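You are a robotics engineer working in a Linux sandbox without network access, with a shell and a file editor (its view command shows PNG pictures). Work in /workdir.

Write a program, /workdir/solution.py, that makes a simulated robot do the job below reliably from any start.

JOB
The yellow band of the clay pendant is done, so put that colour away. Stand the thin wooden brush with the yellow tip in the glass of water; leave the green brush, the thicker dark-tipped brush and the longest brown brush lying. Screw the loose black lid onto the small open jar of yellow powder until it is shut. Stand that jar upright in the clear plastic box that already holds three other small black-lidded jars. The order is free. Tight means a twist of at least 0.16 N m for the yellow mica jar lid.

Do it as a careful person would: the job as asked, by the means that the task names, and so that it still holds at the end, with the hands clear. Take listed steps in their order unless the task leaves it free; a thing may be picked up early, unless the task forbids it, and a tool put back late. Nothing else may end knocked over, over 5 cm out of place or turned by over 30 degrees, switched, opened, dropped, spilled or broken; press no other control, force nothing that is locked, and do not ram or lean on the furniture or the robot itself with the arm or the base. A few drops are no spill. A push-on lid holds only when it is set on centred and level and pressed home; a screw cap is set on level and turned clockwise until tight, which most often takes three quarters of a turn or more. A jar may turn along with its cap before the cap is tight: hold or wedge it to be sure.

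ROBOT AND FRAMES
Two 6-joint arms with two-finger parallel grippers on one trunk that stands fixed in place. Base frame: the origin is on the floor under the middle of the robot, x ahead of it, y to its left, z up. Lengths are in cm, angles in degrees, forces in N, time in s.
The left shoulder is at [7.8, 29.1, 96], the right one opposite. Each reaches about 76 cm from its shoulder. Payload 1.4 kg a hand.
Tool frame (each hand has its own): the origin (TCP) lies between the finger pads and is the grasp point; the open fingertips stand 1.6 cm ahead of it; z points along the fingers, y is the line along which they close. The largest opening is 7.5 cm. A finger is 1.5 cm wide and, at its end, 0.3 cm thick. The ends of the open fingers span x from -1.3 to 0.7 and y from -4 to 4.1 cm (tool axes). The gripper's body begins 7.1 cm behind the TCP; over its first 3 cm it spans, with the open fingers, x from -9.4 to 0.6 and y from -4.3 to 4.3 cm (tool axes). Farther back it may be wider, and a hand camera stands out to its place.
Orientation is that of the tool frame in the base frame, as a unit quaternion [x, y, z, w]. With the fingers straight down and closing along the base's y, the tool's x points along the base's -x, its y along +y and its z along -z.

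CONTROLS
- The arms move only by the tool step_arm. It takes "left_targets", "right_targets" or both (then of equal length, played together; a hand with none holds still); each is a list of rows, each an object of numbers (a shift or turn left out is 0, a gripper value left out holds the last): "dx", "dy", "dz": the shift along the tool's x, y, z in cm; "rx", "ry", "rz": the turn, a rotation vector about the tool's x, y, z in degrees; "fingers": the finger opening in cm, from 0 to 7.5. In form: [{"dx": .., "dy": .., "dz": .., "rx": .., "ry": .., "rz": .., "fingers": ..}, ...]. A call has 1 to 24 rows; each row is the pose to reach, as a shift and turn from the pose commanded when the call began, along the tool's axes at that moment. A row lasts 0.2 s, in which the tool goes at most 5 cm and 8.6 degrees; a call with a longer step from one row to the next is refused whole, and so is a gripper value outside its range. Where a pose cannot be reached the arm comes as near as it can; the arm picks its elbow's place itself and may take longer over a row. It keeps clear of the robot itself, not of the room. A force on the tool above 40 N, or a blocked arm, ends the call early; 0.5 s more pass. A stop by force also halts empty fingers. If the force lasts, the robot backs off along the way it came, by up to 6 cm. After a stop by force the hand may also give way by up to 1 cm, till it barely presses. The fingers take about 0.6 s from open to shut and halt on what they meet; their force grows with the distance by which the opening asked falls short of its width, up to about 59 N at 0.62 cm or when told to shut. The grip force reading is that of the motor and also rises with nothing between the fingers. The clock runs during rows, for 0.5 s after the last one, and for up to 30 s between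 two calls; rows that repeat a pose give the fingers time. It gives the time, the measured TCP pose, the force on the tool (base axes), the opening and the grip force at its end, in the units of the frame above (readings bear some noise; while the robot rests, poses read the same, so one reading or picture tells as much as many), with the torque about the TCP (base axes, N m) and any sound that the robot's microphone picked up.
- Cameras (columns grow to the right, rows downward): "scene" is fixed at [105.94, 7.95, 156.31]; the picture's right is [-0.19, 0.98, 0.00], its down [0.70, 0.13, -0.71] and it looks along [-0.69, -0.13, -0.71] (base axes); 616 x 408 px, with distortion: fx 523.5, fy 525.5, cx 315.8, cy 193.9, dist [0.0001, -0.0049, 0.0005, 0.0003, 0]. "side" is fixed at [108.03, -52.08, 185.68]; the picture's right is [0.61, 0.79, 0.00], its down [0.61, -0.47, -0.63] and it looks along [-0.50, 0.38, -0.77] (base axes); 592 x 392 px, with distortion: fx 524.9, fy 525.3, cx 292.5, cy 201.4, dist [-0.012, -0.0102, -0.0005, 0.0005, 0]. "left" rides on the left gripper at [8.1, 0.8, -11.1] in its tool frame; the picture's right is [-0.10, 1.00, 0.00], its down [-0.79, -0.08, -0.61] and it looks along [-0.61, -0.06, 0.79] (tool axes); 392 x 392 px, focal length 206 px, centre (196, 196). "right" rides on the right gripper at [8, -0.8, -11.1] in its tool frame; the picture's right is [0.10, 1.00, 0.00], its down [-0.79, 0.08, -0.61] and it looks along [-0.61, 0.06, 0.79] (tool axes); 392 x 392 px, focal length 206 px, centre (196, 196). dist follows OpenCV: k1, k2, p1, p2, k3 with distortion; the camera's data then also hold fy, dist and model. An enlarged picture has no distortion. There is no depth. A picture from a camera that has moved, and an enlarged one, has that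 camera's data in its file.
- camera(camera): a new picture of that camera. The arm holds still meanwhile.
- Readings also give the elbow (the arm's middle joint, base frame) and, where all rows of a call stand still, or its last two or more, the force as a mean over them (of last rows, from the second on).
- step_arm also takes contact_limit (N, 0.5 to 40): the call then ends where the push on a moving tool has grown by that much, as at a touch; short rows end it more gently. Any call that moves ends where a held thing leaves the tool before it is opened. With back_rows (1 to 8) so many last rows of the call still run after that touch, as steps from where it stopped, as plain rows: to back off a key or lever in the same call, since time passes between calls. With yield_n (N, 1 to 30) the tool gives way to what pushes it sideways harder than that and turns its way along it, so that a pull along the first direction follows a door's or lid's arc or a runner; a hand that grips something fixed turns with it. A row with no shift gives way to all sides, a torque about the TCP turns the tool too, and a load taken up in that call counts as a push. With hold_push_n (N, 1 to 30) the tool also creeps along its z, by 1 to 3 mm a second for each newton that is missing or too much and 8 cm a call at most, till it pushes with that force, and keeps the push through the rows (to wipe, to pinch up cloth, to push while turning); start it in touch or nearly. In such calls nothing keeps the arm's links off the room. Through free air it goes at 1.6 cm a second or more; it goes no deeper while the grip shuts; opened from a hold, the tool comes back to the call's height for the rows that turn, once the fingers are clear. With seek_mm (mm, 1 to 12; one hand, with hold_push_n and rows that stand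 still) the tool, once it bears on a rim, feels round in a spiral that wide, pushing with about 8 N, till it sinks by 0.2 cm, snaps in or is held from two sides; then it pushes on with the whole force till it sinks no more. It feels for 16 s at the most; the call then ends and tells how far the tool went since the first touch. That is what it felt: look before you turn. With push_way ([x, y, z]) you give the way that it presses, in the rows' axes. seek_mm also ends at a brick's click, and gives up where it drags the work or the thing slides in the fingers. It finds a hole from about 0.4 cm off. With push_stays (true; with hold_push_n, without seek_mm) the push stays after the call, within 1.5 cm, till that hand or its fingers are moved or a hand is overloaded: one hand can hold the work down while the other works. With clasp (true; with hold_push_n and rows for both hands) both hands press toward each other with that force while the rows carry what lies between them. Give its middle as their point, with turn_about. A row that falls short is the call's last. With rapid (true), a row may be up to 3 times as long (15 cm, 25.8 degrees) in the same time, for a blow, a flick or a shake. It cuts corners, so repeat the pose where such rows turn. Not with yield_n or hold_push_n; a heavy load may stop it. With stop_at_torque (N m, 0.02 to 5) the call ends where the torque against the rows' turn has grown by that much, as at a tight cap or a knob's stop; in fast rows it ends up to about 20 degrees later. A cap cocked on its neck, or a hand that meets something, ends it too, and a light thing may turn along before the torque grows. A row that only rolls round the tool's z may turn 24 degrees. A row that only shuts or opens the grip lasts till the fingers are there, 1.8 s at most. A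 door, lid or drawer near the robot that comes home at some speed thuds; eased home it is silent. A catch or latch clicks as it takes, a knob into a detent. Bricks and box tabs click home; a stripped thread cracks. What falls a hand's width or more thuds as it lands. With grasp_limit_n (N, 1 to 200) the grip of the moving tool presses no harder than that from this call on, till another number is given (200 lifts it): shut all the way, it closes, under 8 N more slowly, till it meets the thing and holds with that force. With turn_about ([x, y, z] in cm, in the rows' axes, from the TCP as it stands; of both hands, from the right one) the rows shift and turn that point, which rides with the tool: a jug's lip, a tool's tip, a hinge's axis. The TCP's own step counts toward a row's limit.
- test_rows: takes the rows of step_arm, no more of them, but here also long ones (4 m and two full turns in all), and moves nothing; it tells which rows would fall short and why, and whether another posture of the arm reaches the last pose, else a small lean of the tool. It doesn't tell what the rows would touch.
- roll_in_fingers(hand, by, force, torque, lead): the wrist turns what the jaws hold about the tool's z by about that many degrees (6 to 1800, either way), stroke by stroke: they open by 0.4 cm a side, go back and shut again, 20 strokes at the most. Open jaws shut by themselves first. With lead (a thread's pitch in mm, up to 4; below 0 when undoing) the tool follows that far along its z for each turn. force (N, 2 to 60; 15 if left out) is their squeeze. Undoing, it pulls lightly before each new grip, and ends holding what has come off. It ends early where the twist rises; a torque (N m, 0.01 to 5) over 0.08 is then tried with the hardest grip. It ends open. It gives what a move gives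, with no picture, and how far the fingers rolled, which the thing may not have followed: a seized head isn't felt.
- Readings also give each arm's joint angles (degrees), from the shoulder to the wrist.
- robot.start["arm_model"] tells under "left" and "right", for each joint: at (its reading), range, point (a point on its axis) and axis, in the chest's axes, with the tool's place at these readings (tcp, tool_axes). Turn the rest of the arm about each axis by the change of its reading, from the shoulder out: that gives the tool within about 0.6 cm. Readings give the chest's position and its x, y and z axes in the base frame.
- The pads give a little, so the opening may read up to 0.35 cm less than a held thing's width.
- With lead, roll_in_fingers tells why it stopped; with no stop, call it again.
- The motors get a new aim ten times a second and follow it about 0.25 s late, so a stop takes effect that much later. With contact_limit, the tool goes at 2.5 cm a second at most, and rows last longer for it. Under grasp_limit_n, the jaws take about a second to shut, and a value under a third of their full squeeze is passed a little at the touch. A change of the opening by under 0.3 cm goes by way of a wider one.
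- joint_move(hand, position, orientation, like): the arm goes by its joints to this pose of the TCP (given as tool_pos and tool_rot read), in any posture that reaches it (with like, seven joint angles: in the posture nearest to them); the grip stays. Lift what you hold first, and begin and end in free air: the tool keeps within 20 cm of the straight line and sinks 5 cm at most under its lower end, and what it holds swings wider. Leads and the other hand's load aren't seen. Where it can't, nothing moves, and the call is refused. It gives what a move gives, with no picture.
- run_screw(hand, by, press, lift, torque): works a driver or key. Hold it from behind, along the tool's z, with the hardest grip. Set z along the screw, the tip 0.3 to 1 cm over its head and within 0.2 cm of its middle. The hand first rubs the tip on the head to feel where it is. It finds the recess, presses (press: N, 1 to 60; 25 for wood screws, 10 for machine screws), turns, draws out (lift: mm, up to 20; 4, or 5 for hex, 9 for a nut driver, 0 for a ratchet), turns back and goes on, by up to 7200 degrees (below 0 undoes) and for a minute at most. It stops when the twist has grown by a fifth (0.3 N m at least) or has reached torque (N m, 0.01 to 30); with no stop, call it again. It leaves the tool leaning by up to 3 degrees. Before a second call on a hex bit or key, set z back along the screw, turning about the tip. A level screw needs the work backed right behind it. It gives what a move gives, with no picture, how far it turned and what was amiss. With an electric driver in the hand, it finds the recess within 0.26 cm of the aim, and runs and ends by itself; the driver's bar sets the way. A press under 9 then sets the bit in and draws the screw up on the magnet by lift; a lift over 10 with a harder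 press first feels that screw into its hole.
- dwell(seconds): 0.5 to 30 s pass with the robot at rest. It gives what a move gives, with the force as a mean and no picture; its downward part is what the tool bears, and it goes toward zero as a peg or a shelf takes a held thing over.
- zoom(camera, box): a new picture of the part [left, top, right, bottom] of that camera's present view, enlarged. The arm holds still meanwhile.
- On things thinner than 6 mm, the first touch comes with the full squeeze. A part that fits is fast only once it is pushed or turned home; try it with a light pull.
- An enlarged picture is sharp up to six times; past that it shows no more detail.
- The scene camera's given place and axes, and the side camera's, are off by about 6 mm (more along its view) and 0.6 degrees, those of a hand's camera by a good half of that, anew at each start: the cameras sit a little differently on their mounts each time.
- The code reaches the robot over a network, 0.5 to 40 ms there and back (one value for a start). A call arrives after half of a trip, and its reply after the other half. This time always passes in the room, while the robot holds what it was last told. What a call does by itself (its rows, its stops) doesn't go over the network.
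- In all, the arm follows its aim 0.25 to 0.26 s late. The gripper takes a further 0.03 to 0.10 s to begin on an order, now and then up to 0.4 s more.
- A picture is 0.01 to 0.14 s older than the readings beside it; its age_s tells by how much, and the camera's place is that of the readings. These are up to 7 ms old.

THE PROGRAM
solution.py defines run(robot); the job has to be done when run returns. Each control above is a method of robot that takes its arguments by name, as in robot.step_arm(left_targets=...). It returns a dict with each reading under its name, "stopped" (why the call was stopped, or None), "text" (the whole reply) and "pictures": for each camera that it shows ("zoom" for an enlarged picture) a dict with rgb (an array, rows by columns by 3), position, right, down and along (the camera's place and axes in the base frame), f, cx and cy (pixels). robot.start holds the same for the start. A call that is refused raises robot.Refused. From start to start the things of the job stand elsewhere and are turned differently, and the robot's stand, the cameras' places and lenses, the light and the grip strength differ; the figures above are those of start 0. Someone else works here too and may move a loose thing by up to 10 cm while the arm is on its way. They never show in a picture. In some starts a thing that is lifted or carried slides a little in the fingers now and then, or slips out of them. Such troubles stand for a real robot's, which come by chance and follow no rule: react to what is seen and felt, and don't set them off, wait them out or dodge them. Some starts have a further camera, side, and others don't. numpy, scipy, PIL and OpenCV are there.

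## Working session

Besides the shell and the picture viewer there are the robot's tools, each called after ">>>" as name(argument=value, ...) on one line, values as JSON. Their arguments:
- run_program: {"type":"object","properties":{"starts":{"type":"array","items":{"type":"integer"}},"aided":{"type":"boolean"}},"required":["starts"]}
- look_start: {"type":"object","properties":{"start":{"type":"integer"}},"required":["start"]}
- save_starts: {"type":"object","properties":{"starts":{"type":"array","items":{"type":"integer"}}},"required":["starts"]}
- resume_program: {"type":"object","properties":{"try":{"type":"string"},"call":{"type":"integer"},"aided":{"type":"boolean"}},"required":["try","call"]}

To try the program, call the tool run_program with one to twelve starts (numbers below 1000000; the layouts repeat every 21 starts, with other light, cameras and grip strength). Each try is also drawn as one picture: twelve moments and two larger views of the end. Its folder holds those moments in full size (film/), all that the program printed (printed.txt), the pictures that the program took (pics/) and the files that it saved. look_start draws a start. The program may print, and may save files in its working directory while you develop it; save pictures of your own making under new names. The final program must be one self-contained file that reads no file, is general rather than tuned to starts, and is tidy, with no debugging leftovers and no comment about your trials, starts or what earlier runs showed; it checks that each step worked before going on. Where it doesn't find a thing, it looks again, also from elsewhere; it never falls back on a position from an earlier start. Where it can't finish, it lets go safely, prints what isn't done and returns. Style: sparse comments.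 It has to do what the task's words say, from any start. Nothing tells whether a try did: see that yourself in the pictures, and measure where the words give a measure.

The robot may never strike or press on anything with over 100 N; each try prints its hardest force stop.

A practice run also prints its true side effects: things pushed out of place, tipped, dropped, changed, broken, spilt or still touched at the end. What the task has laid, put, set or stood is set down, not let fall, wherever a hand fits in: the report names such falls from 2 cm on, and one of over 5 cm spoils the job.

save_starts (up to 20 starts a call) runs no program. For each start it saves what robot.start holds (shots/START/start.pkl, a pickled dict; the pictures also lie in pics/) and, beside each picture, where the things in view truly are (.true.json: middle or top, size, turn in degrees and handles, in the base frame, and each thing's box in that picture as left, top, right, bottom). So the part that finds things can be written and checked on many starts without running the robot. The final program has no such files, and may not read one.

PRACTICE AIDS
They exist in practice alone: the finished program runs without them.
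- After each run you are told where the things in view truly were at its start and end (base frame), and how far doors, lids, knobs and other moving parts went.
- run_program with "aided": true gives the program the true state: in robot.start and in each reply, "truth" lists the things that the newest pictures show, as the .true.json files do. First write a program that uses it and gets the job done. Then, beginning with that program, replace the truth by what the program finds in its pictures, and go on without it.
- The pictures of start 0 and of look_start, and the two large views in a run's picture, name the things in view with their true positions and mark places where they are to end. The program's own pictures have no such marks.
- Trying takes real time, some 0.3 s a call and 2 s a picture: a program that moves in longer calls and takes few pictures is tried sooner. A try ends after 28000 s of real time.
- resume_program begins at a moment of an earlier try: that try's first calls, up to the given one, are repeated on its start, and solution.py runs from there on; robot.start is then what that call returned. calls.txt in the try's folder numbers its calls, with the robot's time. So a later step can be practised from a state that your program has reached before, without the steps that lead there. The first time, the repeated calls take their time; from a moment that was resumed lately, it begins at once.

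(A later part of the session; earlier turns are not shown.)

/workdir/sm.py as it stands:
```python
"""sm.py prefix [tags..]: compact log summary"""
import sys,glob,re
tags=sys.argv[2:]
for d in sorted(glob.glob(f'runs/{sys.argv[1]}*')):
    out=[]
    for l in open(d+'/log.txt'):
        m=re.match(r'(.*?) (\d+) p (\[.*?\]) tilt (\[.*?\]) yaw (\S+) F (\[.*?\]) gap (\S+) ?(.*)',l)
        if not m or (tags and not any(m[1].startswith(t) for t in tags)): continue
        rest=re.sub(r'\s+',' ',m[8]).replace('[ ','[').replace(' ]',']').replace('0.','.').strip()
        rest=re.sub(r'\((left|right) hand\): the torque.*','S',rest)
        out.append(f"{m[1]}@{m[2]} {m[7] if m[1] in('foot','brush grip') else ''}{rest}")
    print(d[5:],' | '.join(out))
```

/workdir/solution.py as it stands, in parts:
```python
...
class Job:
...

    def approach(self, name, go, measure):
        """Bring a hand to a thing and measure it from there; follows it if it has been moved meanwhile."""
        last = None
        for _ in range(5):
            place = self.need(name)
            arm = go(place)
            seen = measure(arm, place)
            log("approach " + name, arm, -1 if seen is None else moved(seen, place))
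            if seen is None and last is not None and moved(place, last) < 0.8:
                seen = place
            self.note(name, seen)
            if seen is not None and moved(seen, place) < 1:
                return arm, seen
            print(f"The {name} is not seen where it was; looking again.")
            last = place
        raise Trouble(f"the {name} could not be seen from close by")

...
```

>>> run_program(starts=[200,201,202,203,204,205,206,207,208,209,210,211], aided=false)

```text
start 200: the program ran to its end; ended at 349 s after 211 calls; force stops 0; side effects: none; picture: runs/031_start200/film.png
truly, at the start (base frame, cm): round paint brush middle [36.2, 11.5, 80.4], turned 92.0 degrees; water cup top [39.5, -1.9, 80.7], turned -90.0 degrees; yellow mica jar middle [46.1, 10.5, 81.8], turned 161.0 degrees; clear pigment box top [63.9, -20.6, 80.1], turned -116.0 degrees; brush water glass middle [39.5, -1.8, 83.9], turned -90.0 degrees; long paint brush middle [44.9, -5.8, 80.5], turned -7.0 degrees; order form middle [37.1, -28.2, 80.0], its own corners [[30.6, -14.0, 80.1], [29.6, -41.9, 80.0], [43.6, -42.4, 80.0], [44.6, -14.5, 80.0]], 100% lying open; short paint brush middle [39.2, 9.5, 80.4], turned -79.0 degrees; glitter pot lid middle [47.9, -2.1, 80.9], turned -70.0 degrees; yellow mica jar lid middle [43.0, 4.0, 80.8], turned -90.0 degrees; glitter pot middle [47.9, -2.1, 80.6], turned -70.0 degrees; thin paint brush middle [42.4, 11.7, 80.4], turned -69.0 degrees; packing slip middle [47.4, -24.8, 80.0], its own corners [[42.7, -13.7, 80.0], [38.9, -33.3, 80.0], [52.1, -35.9, 80.0], [55.9, -16.3, 80.0]], 100% lying open; clay scrap middle [49.0, -29.4, 84.6], turned 168.0 degrees; clear plastic bag middle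 [48.8, -29.3, 84.5]; clay scrap middle [48.8, -29.6, 83.9], turned -124.0 degrees
truly, at the end (base frame, cm): round paint brush middle [42.2, -4.1, 88.6], turned 141.0 degrees; water cup top [39.5, -1.9, 80.6], turned -90.0 degrees; yellow mica jar middle [67.0, -18.6, 81.8], turned 9.0 degrees; clear pigment box top [63.9, -20.6, 80.1], turned -116.0 degrees; order form middle [37.1, -28.2, 80.0], its own corners [[30.6, -14.0, 80.1], [29.6, -41.9, 80.0], [43.6, -42.4, 80.0], [44.6, -14.5, 80.0]], 100% lying open; clay scrap middle [49.0, -29.4, 84.6], turned 168.0 degrees; clear plastic bag middle [48.8, -29.3, 84.5]; clay scrap middle [48.8, -29.6, 83.9], turned -124.0 degrees; paper scrap middle [43.7, 21.5, 80.3], its own corners [[37.3, 24.0, 80.7], [43.1, 14.7, 81.3], [50.2, 18.9, 80.8], [44.3, 28.4, 80.4]], 100% lying open; clay scrap middle [49.2, -29.3, 83.2], turned -170.0 degrees; oval clay pendant middle [45.0, 22.3, 80.3], turned -60.0 degrees; clay scrap middle [48.7, -29.6, 82.4], turned -138.0 degrees; purple mica jar lid middle [50.3, 29.9, 83.0], turned 92.0 degrees; clay scrap middle [49.0, -29.5, 81.5], turned -164.0 degrees; packing slip middle [47.4, -24.8, 80.0], its own corners [[42.7, -13.7, 80.0], [38.9, -33.3, 80.0], [52.1, -35.9, 80.0], [55.9, -16.3, 80.0]], 100% lying open; clay scrap middle [48.9, -29.5, 80.7], turned -150.0 degrees
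calls 211

start 201: the program ran to its end; ended at 331 s after 194 calls; force stops 0; side effects: none; picture: runs/031_start201/film.png
truly, at the start (base frame, cm): round paint brush middle [31.2, 11.5, 80.4], turned 92.0 degrees; water cup top [34.5, -1.9, 80.7], turned -90.0 degrees; yellow mica jar middle [41.1, 10.5, 81.8], turned 161.0 degrees; clear pigment box top [58.9, -20.6, 80.1], turned -116.0 degrees; short paint brush middle [34.2, 9.5, 80.4], turned -79.0 degrees; brush water glass middle [34.5, -1.8, 83.9], turned -90.0 degrees; thin paint brush middle [37.4, 11.7, 80.4], turned -69.0 degrees; yellow mica jar lid middle [38.0, 4.0, 80.8], turned -90.0 degrees; paper scrap middle [38.7, 21.5, 80.3], its own corners [[32.3, 24.0, 80.7], [38.1, 14.7, 81.3], [45.2, 18.9, 80.8], [39.3, 28.4, 80.4]], 100% lying open; long paint brush middle [39.9, -5.8, 80.5], turned -7.0 degrees; oval clay pendant middle [40.0, 22.3, 80.3], turned -60.0 degrees; silicone mat middle [43.5, 12.3, 80.1], turned -90.0 degrees; needle tool middle [46.8, 13.8, 80.5], turned -32.0 degrees; order form middle [32.1, -28.2, 80.0], its own corners [[25.6, -14.0, 80.1], [24.6, -41.9, 80.0], [38.6, -42.4, 80.0], [39.6, -14.5, 80.0]], 100% lying open; glitter pot lid middle [42.9, -2.1, 80.9], turned -70.0 degrees; bead pot lid middle [47.2, 6.6, 81.2], turned 67.0 degrees
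truly, at the end (base frame, cm): round paint brush middle [37.3, -4.0, 88.6], turned 142.0 degrees; water cup top [34.5, -1.9, 80.6], turned -90.0 degrees; yellow mica jar middle [62.0, -19.3, 81.8], turned -107.0 degrees; clear pigment box top [58.9, -20.6, 80.1], turned -116.0 degrees; order form middle [32.1, -28.2, 80.0], its own corners [[25.6, -14.0, 80.1], [24.6, -41.9, 80.0], [38.6, -42.4, 80.0], [39.6, -14.5, 80.0]], 100% lying open; clay scrap middle [44.0, -29.4, 84.6], turned 168.0 degrees; clear plastic bag middle [43.8, -29.3, 84.5]; clay scrap middle [43.8, -29.6, 83.9], turned -124.0 degrees; clay scrap middle [44.2, -29.3, 83.2], turned -170.0 degrees; clay scrap middle [43.7, -29.6, 82.4], turned -138.0 degrees; purple mica jar lid middle [45.3, 29.9, 83.0], turned 92.0 degrees; paper scrap middle [38.7, 21.5, 80.3], its own corners [[32.3, 24.0, 80.7], [38.1, 14.7, 81.3], [45.2, 18.9, 80.8], [39.3, 28.4, 80.4]], 100% lying open; oval clay pendant middle [40.0, 22.3, 80.3], turned -60.0 degrees; clay scrap middle [44.0, -29.5, 81.5], turned -164.0 degrees; clay scrap middle [43.9, -29.5, 80.7], turned -150.0 degrees; packing slip middle [42.4, -24.8, 80.0], its own corners [[37.7, -13.7, 80.0], [33.9, -33.3, 80.0], [47.1, -35.9, 80.0], [50.9, -16.3, 80.0]], 100% lying open
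calls 194

start 202: the program ran to its end; ended at 340 s after 205 calls; force stops 0; side effects: none; picture: runs/031_start202/film.png
truly, at the start (base frame, cm): round paint brush middle [36.2, 11.5, 80.4], turned 92.0 degrees; water cup top [39.5, -1.9, 80.7], turned -90.0 degrees; yellow mica jar middle [46.1, 10.5, 81.8], turned 161.0 degrees; clear pigment box top [63.9, -20.6, 80.1], turned -116.0 degrees; short paint brush middle [39.2, 9.5, 80.4], turned -79.0 degrees; brush water glass middle [39.5, -1.8, 83.9], turned -90.0 degrees; thin paint brush middle [42.4, 11.7, 80.4], turned -69.0 degrees; yellow mica jar lid middle [43.0, 4.0, 80.8], turned -90.0 degrees; paper scrap middle [43.7, 21.5, 80.3], its own corners [[37.3, 24.0, 80.7], [43.1, 14.7, 81.3], [50.2, 18.9, 80.8], [44.3, 28.4, 80.4]], 100% lying open; long paint brush middle [44.9, -5.8, 80.5], turned -7.0 degrees; oval clay pendant middle [45.0, 22.3, 80.3], turned -60.0 degrees; order form middle [37.1, -28.2, 80.0], its own corners [[30.6, -14.0, 80.1], [29.6, -41.9, 80.0], [43.6, -42.4, 80.0], [44.6, -14.5, 80.0]], 100% lying open; silicone mat middle [48.5, 12.3, 80.1], turned -90.0 degrees; needle tool middle [51.8, 13.8, 80.5], turned -32.0 degrees; glitter pot lid middle [47.9, -2.1, 80.9], turned -70.0 degrees; glitter pot middle [47.9, -2.1, 80.6], turned -70.0 degrees
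truly, at the end (base frame, cm): round paint brush middle [39.9, -5.3, 88.7], turned 98.0 degrees; water cup top [39.5, -1.9, 80.6], turned -90.0 degrees; yellow mica jar middle [67.0, -18.1, 81.8], turned -118.0 degrees; clear pigment box top [63.9, -20.6, 80.1], turned -116.0 degrees; order form middle [37.1, -28.2, 80.0], its own corners [[30.6, -14.0, 80.1], [29.6, -41.9, 80.0], [43.6, -42.4, 80.0], [44.6, -14.5, 80.0]], 100% lying open; clay scrap middle [49.0, -29.4, 84.6], turned 168.0 degrees; clear plastic bag middle [48.8, -29.3, 84.5]; clay scrap middle [48.8, -29.6, 83.9], turned -124.0 degrees; paper scrap middle [43.7, 21.5, 80.3], its own corners [[37.3, 24.0, 80.7], [43.1, 14.7, 81.3], [50.2, 18.9, 80.8], [44.3, 28.4, 80.4]], 100% lying open; clay scrap middle [49.2, -29.3, 83.2], turned -170.0 degrees; clay scrap middle [48.7, -29.6, 82.4], turned -138.0 degrees; oval clay pendant middle [45.0, 22.3, 80.3], turned -60.0 degrees; purple mica jar lid middle [50.3, 29.9, 83.0], turned 92.0 degrees; clay scrap middle [49.0, -29.5, 81.5], turned -164.0 degrees; packing slip middle [47.4, -24.8, 80.0], its own corners [[42.7, -13.7, 80.0], [38.9, -33.3, 80.0], [52.1, -35.9, 80.0], [55.9, -16.3, 80.0]], 100% lying open; clay scrap middle [48.9, -29.5, 80.7], turned -150.0 degrees
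calls 205

start 203: the program ran to its end; ended at 330 s after 200 calls; force stops 0; side effects: none; picture: runs/031_start203/film.png
truly, at the start (base frame, cm): round paint brush middle [31.2, 11.5, 80.4], turned 92.0 degrees; water cup top [34.5, -1.9, 80.7], turned -90.0 degrees; yellow mica jar middle [41.1, 10.5, 81.8], turned 161.0 degrees; clear pigment box top [58.9, -20.6, 80.1], turned -116.0 degrees; brush water glass middle [34.5, -1.8, 83.9], turned -90.0 degrees; long paint brush middle [39.9, -5.8, 80.5], turned -7.0 degrees; short paint brush middle [34.2, 9.5, 80.4], turned -79.0 degrees; thin paint brush middle [37.4, 11.7, 80.4], turned -69.0 degrees; order form middle [32.1, -28.2, 80.0], its own corners [[25.6, -14.0, 80.1], [24.6, -41.9, 80.0], [38.6, -42.4, 80.0], [39.6, -14.5, 80.0]], 100% lying open; paper scrap middle [38.7, 21.5, 80.3], its own corners [[32.3, 24.0, 80.7], [38.1, 14.7, 81.3], [45.2, 18.9, 80.8], [39.3, 28.4, 80.4]], 100% lying open; clay scrap middle [44.0, -29.4, 84.6], turned 168.0 degrees; packing slip middle [42.4, -24.8, 80.0], its own corners [[37.7, -13.7, 80.0], [33.9, -33.3, 80.0], [47.1, -35.9, 80.0], [50.9, -16.3, 80.0]], 100% lying open; clear plastic bag middle [43.8, -29.3, 84.5]; oval clay pendant middle [40.0, 22.3, 80.3], turned -60.0 degrees; clay scrap middle [43.8, -29.6, 83.9], turned -124.0 degrees; glitter pot lid middle [42.9, -2.1, 80.9], turned -70.0 degrees
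truly, at the end (base frame, cm): round paint brush middle [36.7, -4.6, 88.7], turned 131.0 degrees; water cup top [34.5, -1.9, 80.6], turned -90.0 degrees; yellow mica jar middle [61.8, -18.7, 81.8], turned 1.0 degrees; clear pigment box top [58.9, -20.6, 80.1], turned -116.0 degrees; order form middle [32.1, -28.2, 80.0], its own corners [[25.6, -14.0, 80.1], [24.6, -41.9, 80.0], [38.6, -42.4, 80.0], [39.6, -14.5, 80.0]], 100% lying open; clay scrap middle [44.0, -29.4, 84.6], turned 168.0 degrees; clear plastic bag middle [43.8, -29.3, 84.5]; clay scrap middle [43.8, -29.6, 83.9], turned -124.0 degrees; clay scrap middle [44.2, -29.3, 83.2], turned -170.0 degrees; clay scrap middle [43.7, -29.6, 82.4], turned -138.0 degrees; purple mica jar lid middle [45.3, 29.9, 83.0], turned 92.0 degrees; paper scrap middle [38.7, 21.5, 80.3], its own corners [[32.3, 24.0, 80.7], [38.1, 14.7, 81.3], [45.2, 18.9, 80.8], [39.3, 28.4, 80.4]], 100% lying open; oval clay pendant middle [40.0, 22.3, 80.3], turned -60.0 degrees; clay scrap middle [44.0, -29.5, 81.5], turned -164.0 degrees; clay scrap middle [43.9, -29.5, 80.7], turned -150.0 degrees; packing slip middle [42.4, -24.8, 80.0], its own corners [[37.7, -13.7, 80.0], [33.9, -33.3, 80.0], [47.1, -35.9, 80.0], [50.9, -16.3, 80.0]], 100% lying open
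calls 200

start 204: the program ran to its end; ended at 344 s after 206 calls; force stops 0; side effects: none; picture: runs/031_start204/film.png
truly, at the start (base frame, cm): round paint brush middle [36.2, 11.5, 80.4], turned 92.0 degrees; water cup top [39.5, -1.9, 80.7], turned -90.0 degrees; yellow mica jar middle [46.1, 10.5, 81.8], turned 161.0 degrees; clear pigment box top [63.9, -20.6, 80.1], turned -116.0 degrees; short paint brush middle [39.2, 9.5, 80.4], turned -79.0 degrees; brush water glass middle [39.5, -1.8, 83.9], turned -90.0 degrees; thin paint brush middle [42.4, 11.7, 80.4], turned -69.0 degrees; yellow mica jar lid middle [43.0, 4.0, 80.8], turned -90.0 degrees; paper scrap middle [43.7, 21.5, 80.3], its own corners [[37.3, 24.0, 80.7], [43.1, 14.7, 81.3], [50.2, 18.9, 80.8], [44.3, 28.4, 80.4]], 100% lying open; oval clay pendant middle [45.0, 22.3, 80.3], turned -60.0 degrees; silicone mat middle [48.5, 12.3, 80.1], turned -90.0 degrees; long paint brush middle [44.9, -5.8, 80.5], turned -7.0 degrees; needle tool middle [51.8, 13.8, 80.5], turned -32.0 degrees; bead pot lid middle [52.2, 6.6, 81.2], turned 67.0 degrees; glitter pot lid middle [47.9, -2.1, 80.9], turned -70.0 degrees; bead pot middle [52.2, 6.6, 80.7], turned 67.0 degrees
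truly, at the end (base frame, cm): round paint brush middle [42.2, -4.1, 88.6], turned 142.0 degrees; water cup top [39.5, -1.9, 80.6], turned -90.0 degrees; yellow mica jar middle [67.5, -18.7, 81.8], turned -3.0 degrees; clear pigment box top [63.9, -20.6, 80.1], turned -116.0 degrees; order form middle [37.1, -28.2, 80.0], its own corners [[30.6, -14.0, 80.1], [29.6, -41.9, 80.0], [43.6, -42.4, 80.0], [44.6, -14.5, 80.0]], 100% lying open; clay scrap middle [49.0, -29.4, 84.6], turned 168.0 degrees; clear plastic bag middle [48.8, -29.3, 84.5]; clay scrap middle [48.8, -29.6, 83.9], turned -124.0 degrees; paper scrap middle [43.7, 21.5, 80.3], its own corners [[37.3, 24.0, 80.7], [43.1, 14.7, 81.3], [50.2, 18.9, 80.8], [44.3, 28.4, 80.4]], 100% lying open; clay scrap middle [49.2, -29.3, 83.2], turned -170.0 degrees; clay scrap middle [48.7, -29.6, 82.4], turned -138.0 degrees; oval clay pendant middle [45.0, 22.3, 80.3], turned -60.0 degrees; purple mica jar lid middle [50.3, 29.9, 83.0], turned 92.0 degrees; clay scrap middle [49.0, -29.5, 81.5], turned -164.0 degrees; packing slip middle [47.4, -24.8, 80.0], its own corners [[42.7, -13.7, 80.0], [38.9, -33.3, 80.0], [52.1, -35.9, 80.0], [55.9, -16.3, 80.0]], 100% lying open; clay scrap middle [48.9, -29.5, 80.7], turned -150.0 degrees
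calls 206

start 205: the program ran to its end; ended at 394 s after 237 calls; force stops 0; side effects: none; picture: runs/031_start205/film.png
truly, at the start (base frame, cm): round paint brush middle [36.2, 11.5, 80.4], turned 92.0 degrees; water cup top [39.5, -1.9, 80.7], turned -90.0 degrees; yellow mica jar middle [46.1, 10.5, 81.8], turned 161.0 degrees; clear pigment box top [63.9, -20.6, 80.1], turned -116.0 degrees; short paint brush middle [39.2, 9.5, 80.4], turned -79.0 degrees; thin paint brush middle [42.4, 11.7, 80.4], turned -69.0 degrees; brush water glass middle [39.5, -1.8, 83.9], turned -90.0 degrees; order form middle [37.1, -28.2, 80.0], its own corners [[30.6, -14.0, 80.1], [29.6, -41.9, 80.0], [43.6, -42.4, 80.0], [44.6, -14.5, 80.0]], 100% lying open; yellow mica jar lid middle [43.0, 4.0, 80.8], turned -90.0 degrees; paper scrap middle [43.7, 21.5, 80.3], its own corners [[37.3, 24.0, 80.7], [43.1, 14.7, 81.3], [50.2, 18.9, 80.8], [44.3, 28.4, 80.4]], 100% lying open; oval clay pendant middle [45.0, 22.3, 80.3], turned -60.0 degrees; silicone mat middle [48.5, 12.3, 80.1], turned -90.0 degrees; long paint brush middle [44.9, -5.8, 80.5], turned -7.0 degrees; clay scrap middle [49.0, -29.4, 84.6], turned 168.0 degrees; packing slip middle [47.4, -24.8, 80.0], its own corners [[42.7, -13.7, 80.0], [38.9, -33.3, 80.0], [52.1, -35.9, 80.0], [55.9, -16.3, 80.0]], 100% lying open; clear plastic bag middle [48.8, -29.3, 84.5]
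truly, at the end (base frame, cm): round paint brush middle [42.2, -4.1, 88.6], turned 141.0 degrees; water cup top [39.5, -1.9, 80.6], turned -90.0 degrees; yellow mica jar middle [67.0, -19.3, 81.8], turned 146.0 degrees; clear pigment box top [63.9, -20.6, 80.1], turned -116.0 degrees; order form middle [37.1, -28.2, 80.0], its own corners [[30.6, -14.0, 80.1], [29.6, -41.9, 80.0], [43.6, -42.4, 80.0], [44.6, -14.5, 80.0]], 100% lying open; clay scrap middle [49.0, -29.4, 84.6], turned 168.0 degrees; clear plastic bag middle [48.8, -29.3, 84.5]; clay scrap middle [48.8, -29.6, 83.9], turned -124.0 degrees; paper scrap middle [43.7, 21.5, 80.3], its own corners [[37.3, 24.0, 80.7], [43.1, 14.7, 81.3], [50.2, 18.9, 80.8], [44.3, 28.4, 80.4]], 100% lying open; clay scrap middle [49.2, -29.3, 83.2], turned -170.0 degrees; oval clay pendant middle [45.0, 22.3, 80.3], turned -60.0 degrees; clay scrap middle [48.7, -29.6, 82.4], turned -138.0 degrees; purple mica jar lid middle [50.3, 29.9, 83.0], turned 92.0 degrees; clay scrap middle [49.0, -29.5, 81.5], turned -164.0 degrees; packing slip middle [47.4, -24.8, 80.0], its own corners [[42.7, -13.7, 80.0], [38.9, -33.3, 80.0], [52.1, -35.9, 80.0], [55.9, -16.3, 80.0]], 100% lying open; clay scrap middle [48.9, -29.5, 80.7], turned -150.0 degrees
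calls 237

start 206: the program ran to its end; ended at 416 s after 250 calls; force stops 0; side effects: none; picture: runs/031_start206/film.png
truly, at the start (base frame, cm): round paint brush middle [36.2, 11.5, 80.4], turned 92.0 degrees; water cup top [39.5, -1.9, 80.7], turned -90.0 degrees; yellow mica jar middle [46.1, 10.5, 81.8], turned 161.0 degrees; clear pigment box top [63.9, -20.6, 80.1], turned -116.0 degrees; short paint brush middle [39.2, 9.5, 80.4], turned -79.0 degrees; thin paint brush middle [42.4, 11.7, 80.4], turned -69.0 degrees; brush water glass middle [39.5, -1.8, 83.9], turned -90.0 degrees; yellow mica jar lid middle [43.0, 4.0, 80.8], turned -90.0 degrees; order form middle [37.1, -28.2, 80.0], its own corners [[30.6, -14.0, 80.1], [29.6, -41.9, 80.0], [43.6, -42.4, 80.0], [44.6, -14.5, 80.0]], 100% lying open; paper scrap middle [43.7, 21.5, 80.3], its own corners [[37.3, 24.0, 80.7], [43.1, 14.7, 81.3], [50.2, 18.9, 80.8], [44.3, 28.4, 80.4]], 100% lying open; oval clay pendant middle [45.0, 22.3, 80.3], turned -60.0 degrees; silicone mat middle [48.5, 12.3, 80.1], turned -90.0 degrees; long paint brush middle [44.9, -5.8, 80.5], turned -7.0 degrees; clay scrap middle [49.0, -29.4, 84.6], turned 168.0 degrees; packing slip middle [47.4, -24.8, 80.0], its own corners [[42.7, -13.7, 80.0], [38.9, -33.3, 80.0], [52.1, -35.9, 80.0], [55.9, -16.3, 80.0]], 100% lying open; needle tool middle [51.8, 13.8, 80.5], turned -32.0 degrees
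truly, at the end (base frame, cm): round paint brush middle [42.2, -4.1, 88.6], turned 141.0 degrees; water cup top [39.5, -1.9, 80.6], turned -90.0 degrees; yellow mica jar middle [68.0, -19.0, 81.8], turned 95.0 degrees; clear pigment box top [63.9, -20.6, 80.1], turned -116.0 degrees; order form middle [37.1, -28.2, 80.0], its own corners [[30.6, -14.0, 80.1], [29.6, -41.9, 80.0], [43.6, -42.4, 80.0], [44.6, -14.5, 80.0]], 100% lying open; clay scrap middle [49.0, -29.4, 84.6], turned 168.0 degrees; clear plastic bag middle [48.8, -29.3, 84.5]; clay scrap middle [48.8, -29.6, 83.9], turned -124.0 degrees; paper scrap middle [43.7, 21.5, 80.3], its own corners [[37.3, 24.0, 80.7], [43.1, 14.7, 81.3], [50.2, 18.9, 80.8], [44.3, 28.4, 80.4]], 100% lying open; clay scrap middle [49.2, -29.3, 83.2], turned -170.0 degrees; clay scrap middle [48.7, -29.6, 82.4], turned -138.0 degrees; oval clay pendant middle [45.0, 22.3, 80.3], turned -60.0 degrees; purple mica jar lid middle [50.3, 29.9, 83.0], turned 92.0 degrees; clay scrap middle [49.0, -29.5, 81.5], turned -164.0 degrees; packing slip middle [47.4, -24.8, 80.0], its own corners [[42.7, -13.7, 80.0], [38.9, -33.3, 80.0], [52.1, -35.9, 80.0], [55.9, -16.3, 80.0]], 100% lying open; clay scrap middle [48.9, -29.5, 80.7], turned -150.0 degrees
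calls 250

start 207: the program ran to its end; ended at 331 s after 199 calls; force stops 0; side effects: none; picture: runs/031_start207/film.png
truly, at the start (base frame, cm): round paint brush middle [36.2, 11.5, 80.4], turned 92.0 degrees; water cup top [39.5, -1.9, 80.7], turned -90.0 degrees; yellow mica jar middle [46.1, 10.5, 81.8], turned 161.0 degrees; clear pigment box top [63.9, -20.6, 80.1], turned -116.0 degrees; brush water glass middle [39.5, -1.8, 83.9], turned -90.0 degrees; short paint brush middle [39.2, 9.5, 80.4], turned -79.0 degrees; order form middle [37.1, -28.2, 80.0], its own corners [[30.6, -14.0, 80.1], [29.6, -41.9, 80.0], [43.6, -42.4, 80.0], [44.6, -14.5, 80.0]], 100% lying open; thin paint brush middle [42.4, 11.7, 80.4], turned -69.0 degrees; paper scrap middle [43.7, 21.5, 80.3], its own corners [[37.3, 24.0, 80.7], [43.1, 14.7, 81.3], [50.2, 18.9, 80.8], [44.3, 28.4, 80.4]], 100% lying open; long paint brush middle [44.9, -5.8, 80.5], turned -7.0 degrees; oval clay pendant middle [45.0, 22.3, 80.3], turned -60.0 degrees; yellow mica jar lid middle [43.0, 4.0, 80.8], turned -90.0 degrees; packing slip middle [47.4, -24.8, 80.0], its own corners [[42.7, -13.7, 80.0], [38.9, -33.3, 80.0], [52.1, -35.9, 80.0], [55.9, -16.3, 80.0]], 100% lying open; clay scrap middle [49.0, -29.4, 84.6], turned 168.0 degrees; clear plastic bag middle [48.8, -29.3, 84.5]; clay scrap middle [48.8, -29.6, 83.9], turned -124.0 degrees
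truly, at the end (base frame, cm): round paint brush middle [42.3, -4.0, 88.6], turned 141.0 degrees; water cup top [39.5, -1.9, 80.6], turned -90.0 degrees; yellow mica jar middle [67.2, -18.4, 81.8], turned -120.0 degrees; clear pigment box top [63.9, -20.6, 80.1], turned -116.0 degrees; order form middle [37.1, -28.2, 80.0], its own corners [[30.6, -14.0, 80.1], [29.6, -41.9, 80.0], [43.6, -42.4, 80.0], [44.6, -14.5, 80.0]], 100% lying open; clay scrap middle [49.0, -29.4, 84.6], turned 168.0 degrees; clear plastic bag middle [48.8, -29.3, 84.5]; clay scrap middle [48.8, -29.6, 83.9], turned -124.0 degrees; paper scrap middle [43.7, 21.5, 80.3], its own corners [[37.3, 24.0, 80.7], [43.1, 14.7, 81.3], [50.2, 18.9, 80.8], [44.3, 28.4, 80.4]], 100% lying open; clay scrap middle [49.2, -29.3, 83.2], turned -170.0 degrees; clay scrap middle [48.7, -29.6, 82.4], turned -138.0 degrees; oval clay pendant middle [45.0, 22.3, 80.3], turned -60.0 degrees; purple mica jar lid middle [50.3, 29.9, 83.0], turned 92.0 degrees; clay scrap middle [49.0, -29.5, 81.5], turned -164.0 degrees; packing slip middle [47.4, -24.8, 80.0], its own corners [[42.7, -13.7, 80.0], [38.9, -33.3, 80.0], [52.1, -35.9, 80.0], [55.9, -16.3, 80.0]], 100% lying open; clay scrap middle [48.9, -29.5, 80.7], turned -150.0 degrees
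calls 199

start 208: the program ran to its end; ended at 366 s after 225 calls; force stops 0; side effects: none; picture: runs/031_start208/film.png
truly, at the start (base frame, cm): round paint brush middle [36.2, 11.5, 80.4], turned 92.0 degrees; water cup top [39.5, -1.9, 80.7], turned -90.0 degrees; yellow mica jar middle [46.1, 10.5, 81.8], turned 161.0 degrees; clear pigment box top [63.9, -20.6, 80.1], turned -116.0 degrees; brush water glass middle [39.5, -1.8, 83.9], turned -90.0 degrees; short paint brush middle [39.2, 9.5, 80.4], turned -79.0 degrees; thin paint brush middle [42.4, 11.7, 80.4], turned -69.0 degrees; order form middle [37.1, -28.2, 80.0], its own corners [[30.6, -14.0, 80.1], [29.6, -41.9, 80.0], [43.6, -42.4, 80.0], [44.6, -14.5, 80.0]], 100% lying open; long paint brush middle [44.9, -5.8, 80.5], turned -7.0 degrees; paper scrap middle [43.7, 21.5, 80.3], its own corners [[37.3, 24.0, 80.7], [43.1, 14.7, 81.3], [50.2, 18.9, 80.8], [44.3, 28.4, 80.4]], 100% lying open; yellow mica jar lid middle [43.0, 4.0, 80.8], turned -90.0 degrees; oval clay pendant middle [45.0, 22.3, 80.3], turned -60.0 degrees; glitter pot lid middle [47.9, -2.1, 80.9], turned -70.0 degrees; packing slip middle [47.4, -24.8, 80.0], its own corners [[42.7, -13.7, 80.0], [38.9, -33.3, 80.0], [52.1, -35.9, 80.0], [55.9, -16.3, 80.0]], 100% lying open; clay scrap middle [49.0, -29.4, 84.6], turned 168.0 degrees; silicone mat middle [48.5, 12.3, 80.1], turned -90.0 degrees
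truly, at the end (base frame, cm): round paint brush middle [42.2, -4.1, 88.6], turned 140.0 degrees; water cup top [39.5, -1.9, 80.6], turned -90.0 degrees; yellow mica jar middle [67.1, -18.9, 81.8], turned 174.0 degrees; clear pigment box top [63.9, -20.6, 80.1], turned -116.0 degrees; order form middle [37.1, -28.2, 80.0], its own corners [[30.6, -14.0, 80.1], [29.6, -41.9, 80.0], [43.6, -42.4, 80.0], [44.6, -14.5, 80.0]], 100% lying open; clay scrap middle [49.0, -29.4, 84.6], turned 168.0 degrees; clear plastic bag middle [48.8, -29.3, 84.5]; clay scrap middle [48.8, -29.6, 83.9], turned -124.0 degrees; paper scrap middle [43.7, 21.5, 80.3], its own corners [[37.3, 24.0, 80.7], [43.1, 14.7, 81.3], [50.2, 18.9, 80.8], [44.3, 28.4, 80.4]], 100% lying open; clay scrap middle [49.2, -29.3, 83.2], turned -170.0 degrees; oval clay pendant middle [45.0, 22.3, 80.3], turned -60.0 degrees; clay scrap middle [48.7, -29.6, 82.4], turned -138.0 degrees; purple mica jar lid middle [50.3, 29.9, 83.0], turned 92.0 degrees; clay scrap middle [49.0, -29.5, 81.5], turned -164.0 degrees; packing slip middle [47.4, -24.8, 80.0], its own corners [[42.7, -13.7, 80.0], [38.9, -33.3, 80.0], [52.1, -35.9, 80.0], [55.9, -16.3, 80.0]], 100% lying open; clay scrap middle [48.9, -29.5, 80.7], turned -150.0 degrees
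calls 225

start 209: the program ran to its end; ended at 402 s after 244 calls; force stops 0; side effects: none; picture: runs/031_start209/film.png
truly, at the start (base frame, cm): round paint brush middle [36.2, 11.5, 80.4], turned 92.0 degrees; water cup top [39.5, -1.9, 80.7], turned -90.0 degrees; yellow mica jar middle [46.1, 10.5, 81.8], turned 161.0 degrees; clear pigment box top [63.9, -20.6, 80.1], turned -116.0 degrees; brush water glass middle [39.5, -1.8, 83.9], turned -90.0 degrees; short paint brush middle [39.2, 9.5, 80.4], turned -79.0 degrees; thin paint brush middle [42.4, 11.7, 80.4], turned -69.0 degrees; order form middle [37.1, -28.2, 80.0], its own corners [[30.6, -14.0, 80.1], [29.6, -41.9, 80.0], [43.6, -42.4, 80.0], [44.6, -14.5, 80.0]], 100% lying open; long paint brush middle [44.9, -5.8, 80.5], turned -7.0 degrees; yellow mica jar lid middle [43.0, 4.0, 80.8], turned -90.0 degrees; paper scrap middle [43.7, 21.5, 80.3], its own corners [[37.3, 24.0, 80.7], [43.1, 14.7, 81.3], [50.2, 18.9, 80.8], [44.3, 28.4, 80.4]], 100% lying open; oval clay pendant middle [45.0, 22.3, 80.3], turned -60.0 degrees; glitter pot lid middle [47.9, -2.1, 80.9], turned -70.0 degrees; silicone mat middle [48.5, 12.3, 80.1], turned -90.0 degrees; packing slip middle [47.4, -24.8, 80.0], its own corners [[42.7, -13.7, 80.0], [38.9, -33.3, 80.0], [52.1, -35.9, 80.0], [55.9, -16.3, 80.0]], 100% lying open; glitter pot middle [47.9, -2.1, 80.6], turned -70.0 degrees
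truly, at the end (base frame, cm): round paint brush middle [42.3, -4.0, 88.6], turned 142.0 degrees; water cup top [39.5, -1.9, 80.6], turned -90.0 degrees; yellow mica jar middle [67.3, -19.1, 81.8], turned -175.0 degrees; clear pigment box top [63.9, -20.6, 80.1], turned -116.0 degrees; order form middle [37.1, -28.2, 80.0], its own corners [[30.6, -14.0, 80.1], [29.6, -41.9, 80.0], [43.6, -42.4, 80.0], [44.6, -14.5, 80.0]], 100% lying open; clay scrap middle [49.0, -29.4, 84.6], turned 168.0 degrees; clear plastic bag middle [48.8, -29.3, 84.5]; clay scrap middle [48.8, -29.6, 83.9], turned -124.0 degrees; paper scrap middle [43.7, 21.5, 80.3], its own corners [[37.3, 24.0, 80.7], [43.1, 14.7, 81.3], [50.2, 18.9, 80.8], [44.3, 28.4, 80.4]], 100% lying open; clay scrap middle [49.2, -29.3, 83.2], turned -170.0 degrees; clay scrap middle [48.7, -29.6, 82.4], turned -138.0 degrees; oval clay pendant middle [45.0, 22.3, 80.3], turned -60.0 degrees; purple mica jar lid middle [50.3, 29.9, 83.0], turned 92.0 degrees; clay scrap middle [49.0, -29.5, 81.5], turned -164.0 degrees; packing slip middle [47.4, -24.8, 80.0], its own corners [[42.7, -13.7, 80.0], [38.9, -33.3, 80.0], [52.1, -35.9, 80.0], [55.9, -16.3, 80.0]], 100% lying open; clay scrap middle [48.9, -29.5, 80.7], turned -150.0 degrees
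calls 244

start 210: the program ran to its end; ended at 479 s after 318 calls; force stops 0; side effects: none; picture: runs/031_start210/film.png
truly, at the start (base frame, cm): round paint brush middle [36.2, 16.5, 80.4], turned 92.0 degrees; water cup top [39.5, 3.1, 80.7], turned -90.0 degrees; yellow mica jar middle [46.1, 15.5, 81.8], turned 161.0 degrees; clear pigment box top [63.9, -15.6, 80.1], turned -116.0 degrees; short paint brush middle [39.2, 14.5, 80.4], turned -79.0 degrees; order form middle [37.1, -23.2, 80.0], its own corners [[30.6, -9.0, 80.1], [29.6, -36.9, 80.0], [43.6, -37.4, 80.0], [44.6, -9.5, 80.0]], 100% lying open; brush water glass middle [39.5, 3.2, 83.9], turned -90.0 degrees; thin paint brush middle [42.4, 16.7, 80.4], turned -69.0 degrees; yellow mica jar lid middle [43.0, 9.0, 80.8], turned -90.0 degrees; clay scrap middle [49.0, -24.4, 84.6], turned 168.0 degrees; clear plastic bag middle [48.8, -24.3, 84.5]; clay scrap middle [48.8, -24.6, 83.9], turned -124.0 degrees; packing slip middle [47.4, -19.8, 80.0], its own corners [[42.7, -8.7, 80.0], [38.9, -28.3, 80.0], [52.1, -30.9, 80.0], [55.9, -11.3, 80.0]], 100% lying open; paper scrap middle [43.7, 26.5, 80.3], its own corners [[37.3, 29.0, 80.7], [43.1, 19.7, 81.3], [50.2, 23.9, 80.8], [44.3, 33.4, 80.4]], 100% lying open; long paint brush middle [44.9, -0.8, 80.5], turned -7.0 degrees; clay scrap middle [49.2, -24.3, 83.2], turned -170.0 degrees
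truly, at the end (base frame, cm): round paint brush middle [42.2, 0.9, 88.6], turned 140.0 degrees; water cup top [39.5, 3.1, 80.6], turned -90.0 degrees; yellow mica jar middle [67.3, -12.7, 81.8], turned -161.0 degrees; clear pigment box top [63.9, -15.6, 80.1], turned -116.0 degrees; order form middle [37.1, -23.2, 80.0], its own corners [[30.6, -9.0, 80.1], [29.6, -36.9, 80.0], [43.6, -37.4, 80.0], [44.6, -9.5, 80.0]], 100% lying open; paper scrap middle [43.7, 26.5, 80.3], its own corners [[37.3, 29.0, 80.7], [43.1, 19.7, 81.3], [50.2, 23.9, 80.8], [44.3, 33.4, 80.4]], 100% lying open; short paint brush middle [39.2, 14.5, 80.4], turned -79.0 degrees; oval clay pendant middle [45.0, 27.3, 80.3], turned -60.0 degrees; thin paint brush middle [42.4, 16.7, 80.4], turned -69.0 degrees; clay scrap middle [49.0, -24.4, 84.6], turned 168.0 degrees; clear plastic bag middle [48.8, -24.3, 84.5]; clay scrap middle [48.8, -24.6, 83.9], turned -124.0 degrees; paper wipe middle [41.8, -42.8, 80.6], its own corners [[36.2, -38.9, 80.9], [36.4, -46.9, 81.0], [47.3, -46.7, 81.1], [47.1, -38.4, 81.1]], 73% lying open; clay scrap middle [49.2, -24.3, 83.2], turned -170.0 degrees; clay scrap middle [48.7, -24.6, 82.4], turned -138.0 degrees; purple mica jar lid middle [50.3, 34.9, 83.0], turned 92.0 degrees
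calls 318

start 211: the program ran to its end; ended at 327 s after 189 calls; force stops 0; side effects: none; picture: runs/031_start211/film.png
truly, at the start (base frame, cm): round paint brush middle [31.2, 11.5, 80.4], turned 92.0 degrees; water cup top [34.5, -1.9, 80.7], turned -90.0 degrees; yellow mica jar middle [41.1, 10.5, 81.8], turned 161.0 degrees; clear pigment box top [58.9, -20.6, 80.1], turned -116.0 degrees; brush water glass middle [34.5, -1.8, 83.9], turned -90.0 degrees; short paint brush middle [34.2, 9.5, 80.4], turned -79.0 degrees; thin paint brush middle [37.4, 11.7, 80.4], turned -69.0 degrees; yellow mica jar lid middle [38.0, 4.0, 80.8], turned -90.0 degrees; paper scrap middle [38.7, 21.5, 80.3], its own corners [[32.3, 24.0, 80.7], [38.1, 14.7, 81.3], [45.2, 18.9, 80.8], [39.3, 28.4, 80.4]], 100% lying open; oval clay pendant middle [40.0, 22.3, 80.3], turned -60.0 degrees; silicone mat middle [43.5, 12.3, 80.1], turned -90.0 degrees; long paint brush middle [39.9, -5.8, 80.5], turned -7.0 degrees; needle tool middle [46.8, 13.8, 80.5], turned -32.0 degrees; bead pot lid middle [47.2, 6.6, 81.2], turned 67.0 degrees; glitter pot lid middle [42.9, -2.1, 80.9], turned -70.0 degrees; bead pot middle [47.2, 6.6, 80.7], turned 67.0 degrees
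truly, at the end (base frame, cm): round paint brush middle [36.8, -4.4, 88.7], turned 130.0 degrees; water cup top [34.5, -1.9, 80.6], turned -90.0 degrees; yellow mica jar middle [62.5, -19.3, 81.8], turned -150.0 degrees; clear pigment box top [58.9, -20.6, 80.1], turned -116.0 degrees; order form middle [32.1, -28.2, 80.0], its own corners [[25.6, -14.0, 80.1], [24.6, -41.9, 80.0], [38.6, -42.4, 80.0], [39.6, -14.5, 80.0]], 100% lying open; clay scrap middle [44.0, -29.4, 84.6], turned 168.0 degrees; clear plastic bag middle [43.8, -29.3, 84.5]; clay scrap middle [43.8, -29.6, 83.9], turned -124.0 degrees; clay scrap middle [44.2, -29.3, 83.2], turned -170.0 degrees; clay scrap middle [43.7, -29.6, 82.4], turned -138.0 degrees; paper scrap middle [38.7, 21.5, 80.3], its own corners [[32.3, 24.0, 80.7], [38.1, 14.7, 81.3], [45.2, 18.9, 80.8], [39.3, 28.4, 80.4]], 100% lying open; purple mica jar lid middle [45.3, 29.9, 83.0], turned 92.0 degrees; oval clay pendant middle [40.0, 22.3, 80.3], turned -60.0 degrees; clay scrap middle [44.0, -29.5, 81.5], turned -164.0 degrees; clay scrap middle [43.9, -29.5, 80.7], turned -150.0 degrees; packing slip middle [42.4, -24.8, 80.0], its own corners [[37.7, -13.7, 80.0], [33.9, -33.3, 80.0], [47.1, -35.9, 80.0], [50.9, -16.3, 80.0]], 100% lying open
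calls 189
```

```bash
cd /workdir; cp solution.py tmp/solution_031.py; cp -r src tmp/src_031; python3 sm.py 031 'in hand' twist seated approach turn | sed 's/twist@[0-9]* /t/g; s/in hand@/IH/g; s/approach /A/g; s/turn@[0-9]* /T/g' | cut -c1-1500
```

```text
031_start200 Alid@64 .11 | IH76 [.07 -.12 -.25] | Ajar@76 .1 | t.48 [-.07 .] [. .] | t.98 [.01 -.04] [.05 -.] | seated@85 1.04 [-.17 -.01] | IH91 [-.03 -. .04] | IH95 [.04 .01 -.04] | T89.04 | T89.03 | T87.34 | T5.03 S | T.57 S | IH146 [. .03 .] | Ajar@159 .13 | Abox@173 .0 | IH174 [-.31 -.13 .3] | Abrush@185 .2 | Aglass@197 .15
031_start201 Alid@56 .14 | IH64 [.17 -.07 -.24] | Ajar@64 .04 | t.43 [-. -.04] [. .] | t.9 [.12 -.06] [. .03] | seated@74 .89 [.08 -.19] | IH79 [-.07 . .12] | IH83 [.07 -. -.12] | T89.06 | T89.12 | T87.58 | T3.88 S | T2.86 S | IH135 [-.01 .01 .04] | Ajar@146 .25 | Abox@155 .0 | IH156 [-.03 .06 .1] | Abrush@168 .21 | Aglass@180 .14
031_start202 Alid@60 .2 | IH70 [.1 -.04 .12] | Ajar@70 .07 | t.57 [-.01 -.11] [. .] | t1.01 [-.2 .15] [. .08] | seated@80 .99 [-.18 .13] | IH83 [.03 . -.04] | IH87 [.03 . -.04] | T89.13 | T88.89 | T87.36 | T5.69 S | T.5 S | IH137 [.04 -.01 -.04] | Ajar@151 .35 | Abox@164 .0 | IH165 [-.07 -.23 .04] | Abrush@179 .12 | Aglass@190 .33
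031_start203 Alid@67 .21 | IH74 [.06 .04 -.13] | Ajar@74 .11 | t.17 [.15 -.05] [. .] | t.86 [.01 .02] [-.1 .03] | seated@81 .98 [.19 -.15] | IH84 [-.02 -.01 .] | IH88 [-.01 .02 .] | T89.32 | T89.48 | T87.59 | T5.03 S | T.37 S | IH134 [.03 . -.04] | Ajar@147 .13 | Abox@160 .0 | IH161 [-.12 . .14] | Abrush@174 .15 | Aglass@185 .14
031_start204 Alid@57 .23 | IH67 [.25 .08 -.2] | Ajar@67 .13 | t.02 [.05 -.08] [. .] | t.79 [-.1 .05] [-.04 .06] | seated@74 .86 [-.42 -.09] | IH80 [-.01 -.02 .04] | IH84 [.04 .02 -.08] | T89.04 | T89.31 | T87.8 | T5.21 S | T.73 S | IH137 [-.06 -.01 .08] | Ajar@150 .48 | Abox@160 .0 | IH161 [-.06 .07 .12] | Abrush@179 .12 | Aglass@192 .12
031_start205 Alid@56 .14 | IH65 [.13 .13 -.13] | Ajar@65 .12 | t.11 [.18 -.07] [. .] | t.03 [-.02 -.16] [-.13 .05] | t.03 [-.27 -.1] [-.12 .16] | t.03 [-.42 -.02] [.07 .23] | t.01 [-.37 .2] [.37 .25] | t-.05 [-.15 .38] [.63 .1] | seated@77 -.13 [.12 .39] | IH80 [. . .] | IH82 [. . .] | Ajar@82 .22 | t.2 [.03 -.09] [. .] | t.19 [-.08 -.13] [-.02 .06] | t.19 [-.27 -.16] [.03 .15] | t.17 [-.32 .09] [.22 .27] | t.15 [-.22 .17] [.44 .2] | t.1 [-.08 .29] [.6 .08] | seated@98 .19 [.18 -.01] | IH102 [. . .] | IH104 [-. . -.] | Ajar@104 .14 | t.34 [-.04 .01] [. .] | t.96 [-.17 -.] [.03 -.01] | seated@109 1.23 [-.25 -.11] | IH113 [-.03 -. .04] | IH117 [.03 . -.04] | T89.5 | T89.48 | T88.14 | T6.63 S | T.56 S | IH169 [.03 -. -.] | Ajar@181 .58 | Abox@196 .0 | IH197 [-.03 .05 -.05] | Abrush@209 .1 | Aglass@222 .14
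031_start206 Alid@56 .12 | IH68 [.04 -.12 -.25] | Ajar@68 .15 | t-.29 [-.06 .01] [. .] | t-.4 [-.01 -.27] [.04 -.01] | t-.4 [.17 -.19] [.05 .19] | t-.4 [.22 -.06] [-.08 .32] | t-.38 [.17 -.05] [-.23 .36] | t-.38 [.01 -.05] [-.35 .39] | seated@78 -.34 [.05 -.04] | IH82 [-. . .] | IH86 [. -. -.] | Ajar@86 .25 | t.12 [.06 -.11] [. .] | t-.01 [-.02 -.14] [-.04 .08] | t-.0 [.05 -.01] [-.03 .17] | t.02 [.04 .08] [-.07 .18] | t.03 [-.1 .01] [-.1 .12] | t.05 [.13 -.1] [-.03 .12] | seated@102 .07 [.08 -.03] | IH108 [-. -. .] | IH110 [.03 . -.04] | Ajar@110 .08 | t.27 [-.22 .1] [. .] | t.32 [.15 -.01] [.15 -.07] | t.92 [.18 -.] [.05 -.06] | seated@123 1.06 [-.02 -.23] | IH126 [-.13 .01 .08] | IH130 [.07 -.01 -.04] | T88.98 | T89.02 | T87.1 | T6.12 S | T1.06 S | IH180 [-.06 . .] | Ajar@200 .38 | Abox@209 .0 | IH210 [-.08 -.11 .11] | Abrush@222 .13 | Aglass@235 .14
031_start207 Alid@59 .2 | IH68 [.13 -.19 -.37] | Ajar@68 .09 | t.17 [.03 -.16] [. .] | t.98 [-.33 .16] [-.02 .11] | seated@73 .98 [-.48 .04] | IH76 [-.03 -. .04] | IH80 [.04 -.01 -.08] | T89.4 | T89.5 | T87.82 | T3.25 S | T1.03 S | IH134 [.02 .01 -.] | Ajar@147 .35 | Abox@158 .0 | IH159 -1 | Abrush@170 .11 | Aglass@184 .18
031_start208 Alid@66 .36 | IH74 [-.06 .14 -.2] | Ajar@74 .23 | t.18 [.03 -.05] [. .] | t.21 [-.14 -.2] [-.02 .04] | t.19 [-.31 -.25] [.08 .17] | t.17 [-.17 .02] [.29 .35] | t.19 [-.17 .09] [.41 .34] | t.14 [-.14 .33] [.53 .27] | seated@84 .16 [-.11 .36] | IH87 [. -. -.] | IH90 [. . .] | Ajar@90 .28 | t.73 [-.2 -.07] [. .] | seated@96 1.04 [-.25 -.07] | IH99 [-.03 -. .04] | IH104 [.02 .01 .] | T9.02 | T89.6 | T88.26 | T3.42 S | T.64 S | IH152 [.04 -.01 -.04] | Ajar@171 .33 | Abox@180 .0 | IH181 [-.08 -.09 .1] | Abrush@198 .15 | Aglass@210 .18
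031_start209 Alid@63 .02 | IH72 [.13 .2 -.2] | Ajar@72 .13 | t-.2 [.32 -.22] [. .] | t.08 [.04 -.14] [-.23 .16] | t.07 [.09 -.02] [-.25 .26] | t.04 [.02 -.12] [-.32 .27] | t.08 [.05 .02] [-.33 .35] | t.09 [.1 .06] [-.37 .34] | seated@87 .1 [-.03 .11] | IH91 [. .03 .] | IH93 [. . .] | Ajar@93 .1 | t.14 [-.04 .06] [. .] | t.06 [.14 -.07] [.03 -.04] | t.0 [.17 -.15] [-.07 .01] | t.04 [.14 -.09] [-.2 .11] | t.04 [.07 -.08] [-.29 .18] | t.04 [.14 .02] [-.34 .23] | seated@107 .04 [.08 .07] | IH110 [. -. .] | IH112 [-. -. .] | Ajar@112 .13 | t.2 [.06 -.02] [. .] | t.83 [-.08 .08] [-.04 .01] | seated@116 1.04 [.31 .08] | IH119 [-.03 -. .04] | IH123 [.03 .01 -.08] | T89.49 | T89.23 | T87.77 | T7.63 S | T1.07 S | IH172 [-.03 -.01 .08] | Ajar@184 .48 | Abox@197 .0 | IH198 [-.15 -.01 .18] | Abrush@210 .1 | Aglass@229 .17
031_start210 Alid@60 .29 | IH70 [.07 -.01 .12] | Ajar@70 .06 | t.1 [.05 -.04] [. .] | t.94 [-.24 -.04] [-.03 .02] | seated@74 .92 [-.27 .07] | IH77 [.07 -.04 -.08] | IH82 [-.01 .01 .04] | T89.92 | T89.59 | T88.23 | T3.4 S | T1.08 S | IH127 [.03 . -.04] | Ajar@138 .16 | Abox@150 .0 | IH151 [-.13 -.04 .14] | Abrush@293 .24 | Aglass@305 .33
031_start211 Alid@56 .31 | IH65 [.04 .01 -.17] | Ajar@65 .14 | t.82 [-.06 -.01] [. .] | seated@69 1.08 [-.13 -.08] | IH72 [-.03 -. .04] | IH76 [.04 -.01 -.04] | T89.49 | T89.31 | T87.95 | T5.16 S | T1.09 S | IH123 [. -. .] | Ajar@137 .23 | Abox@149 .0 | IH150 [. .22 .02] | Abrush@163 .14 | Aglass@175 .27
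```

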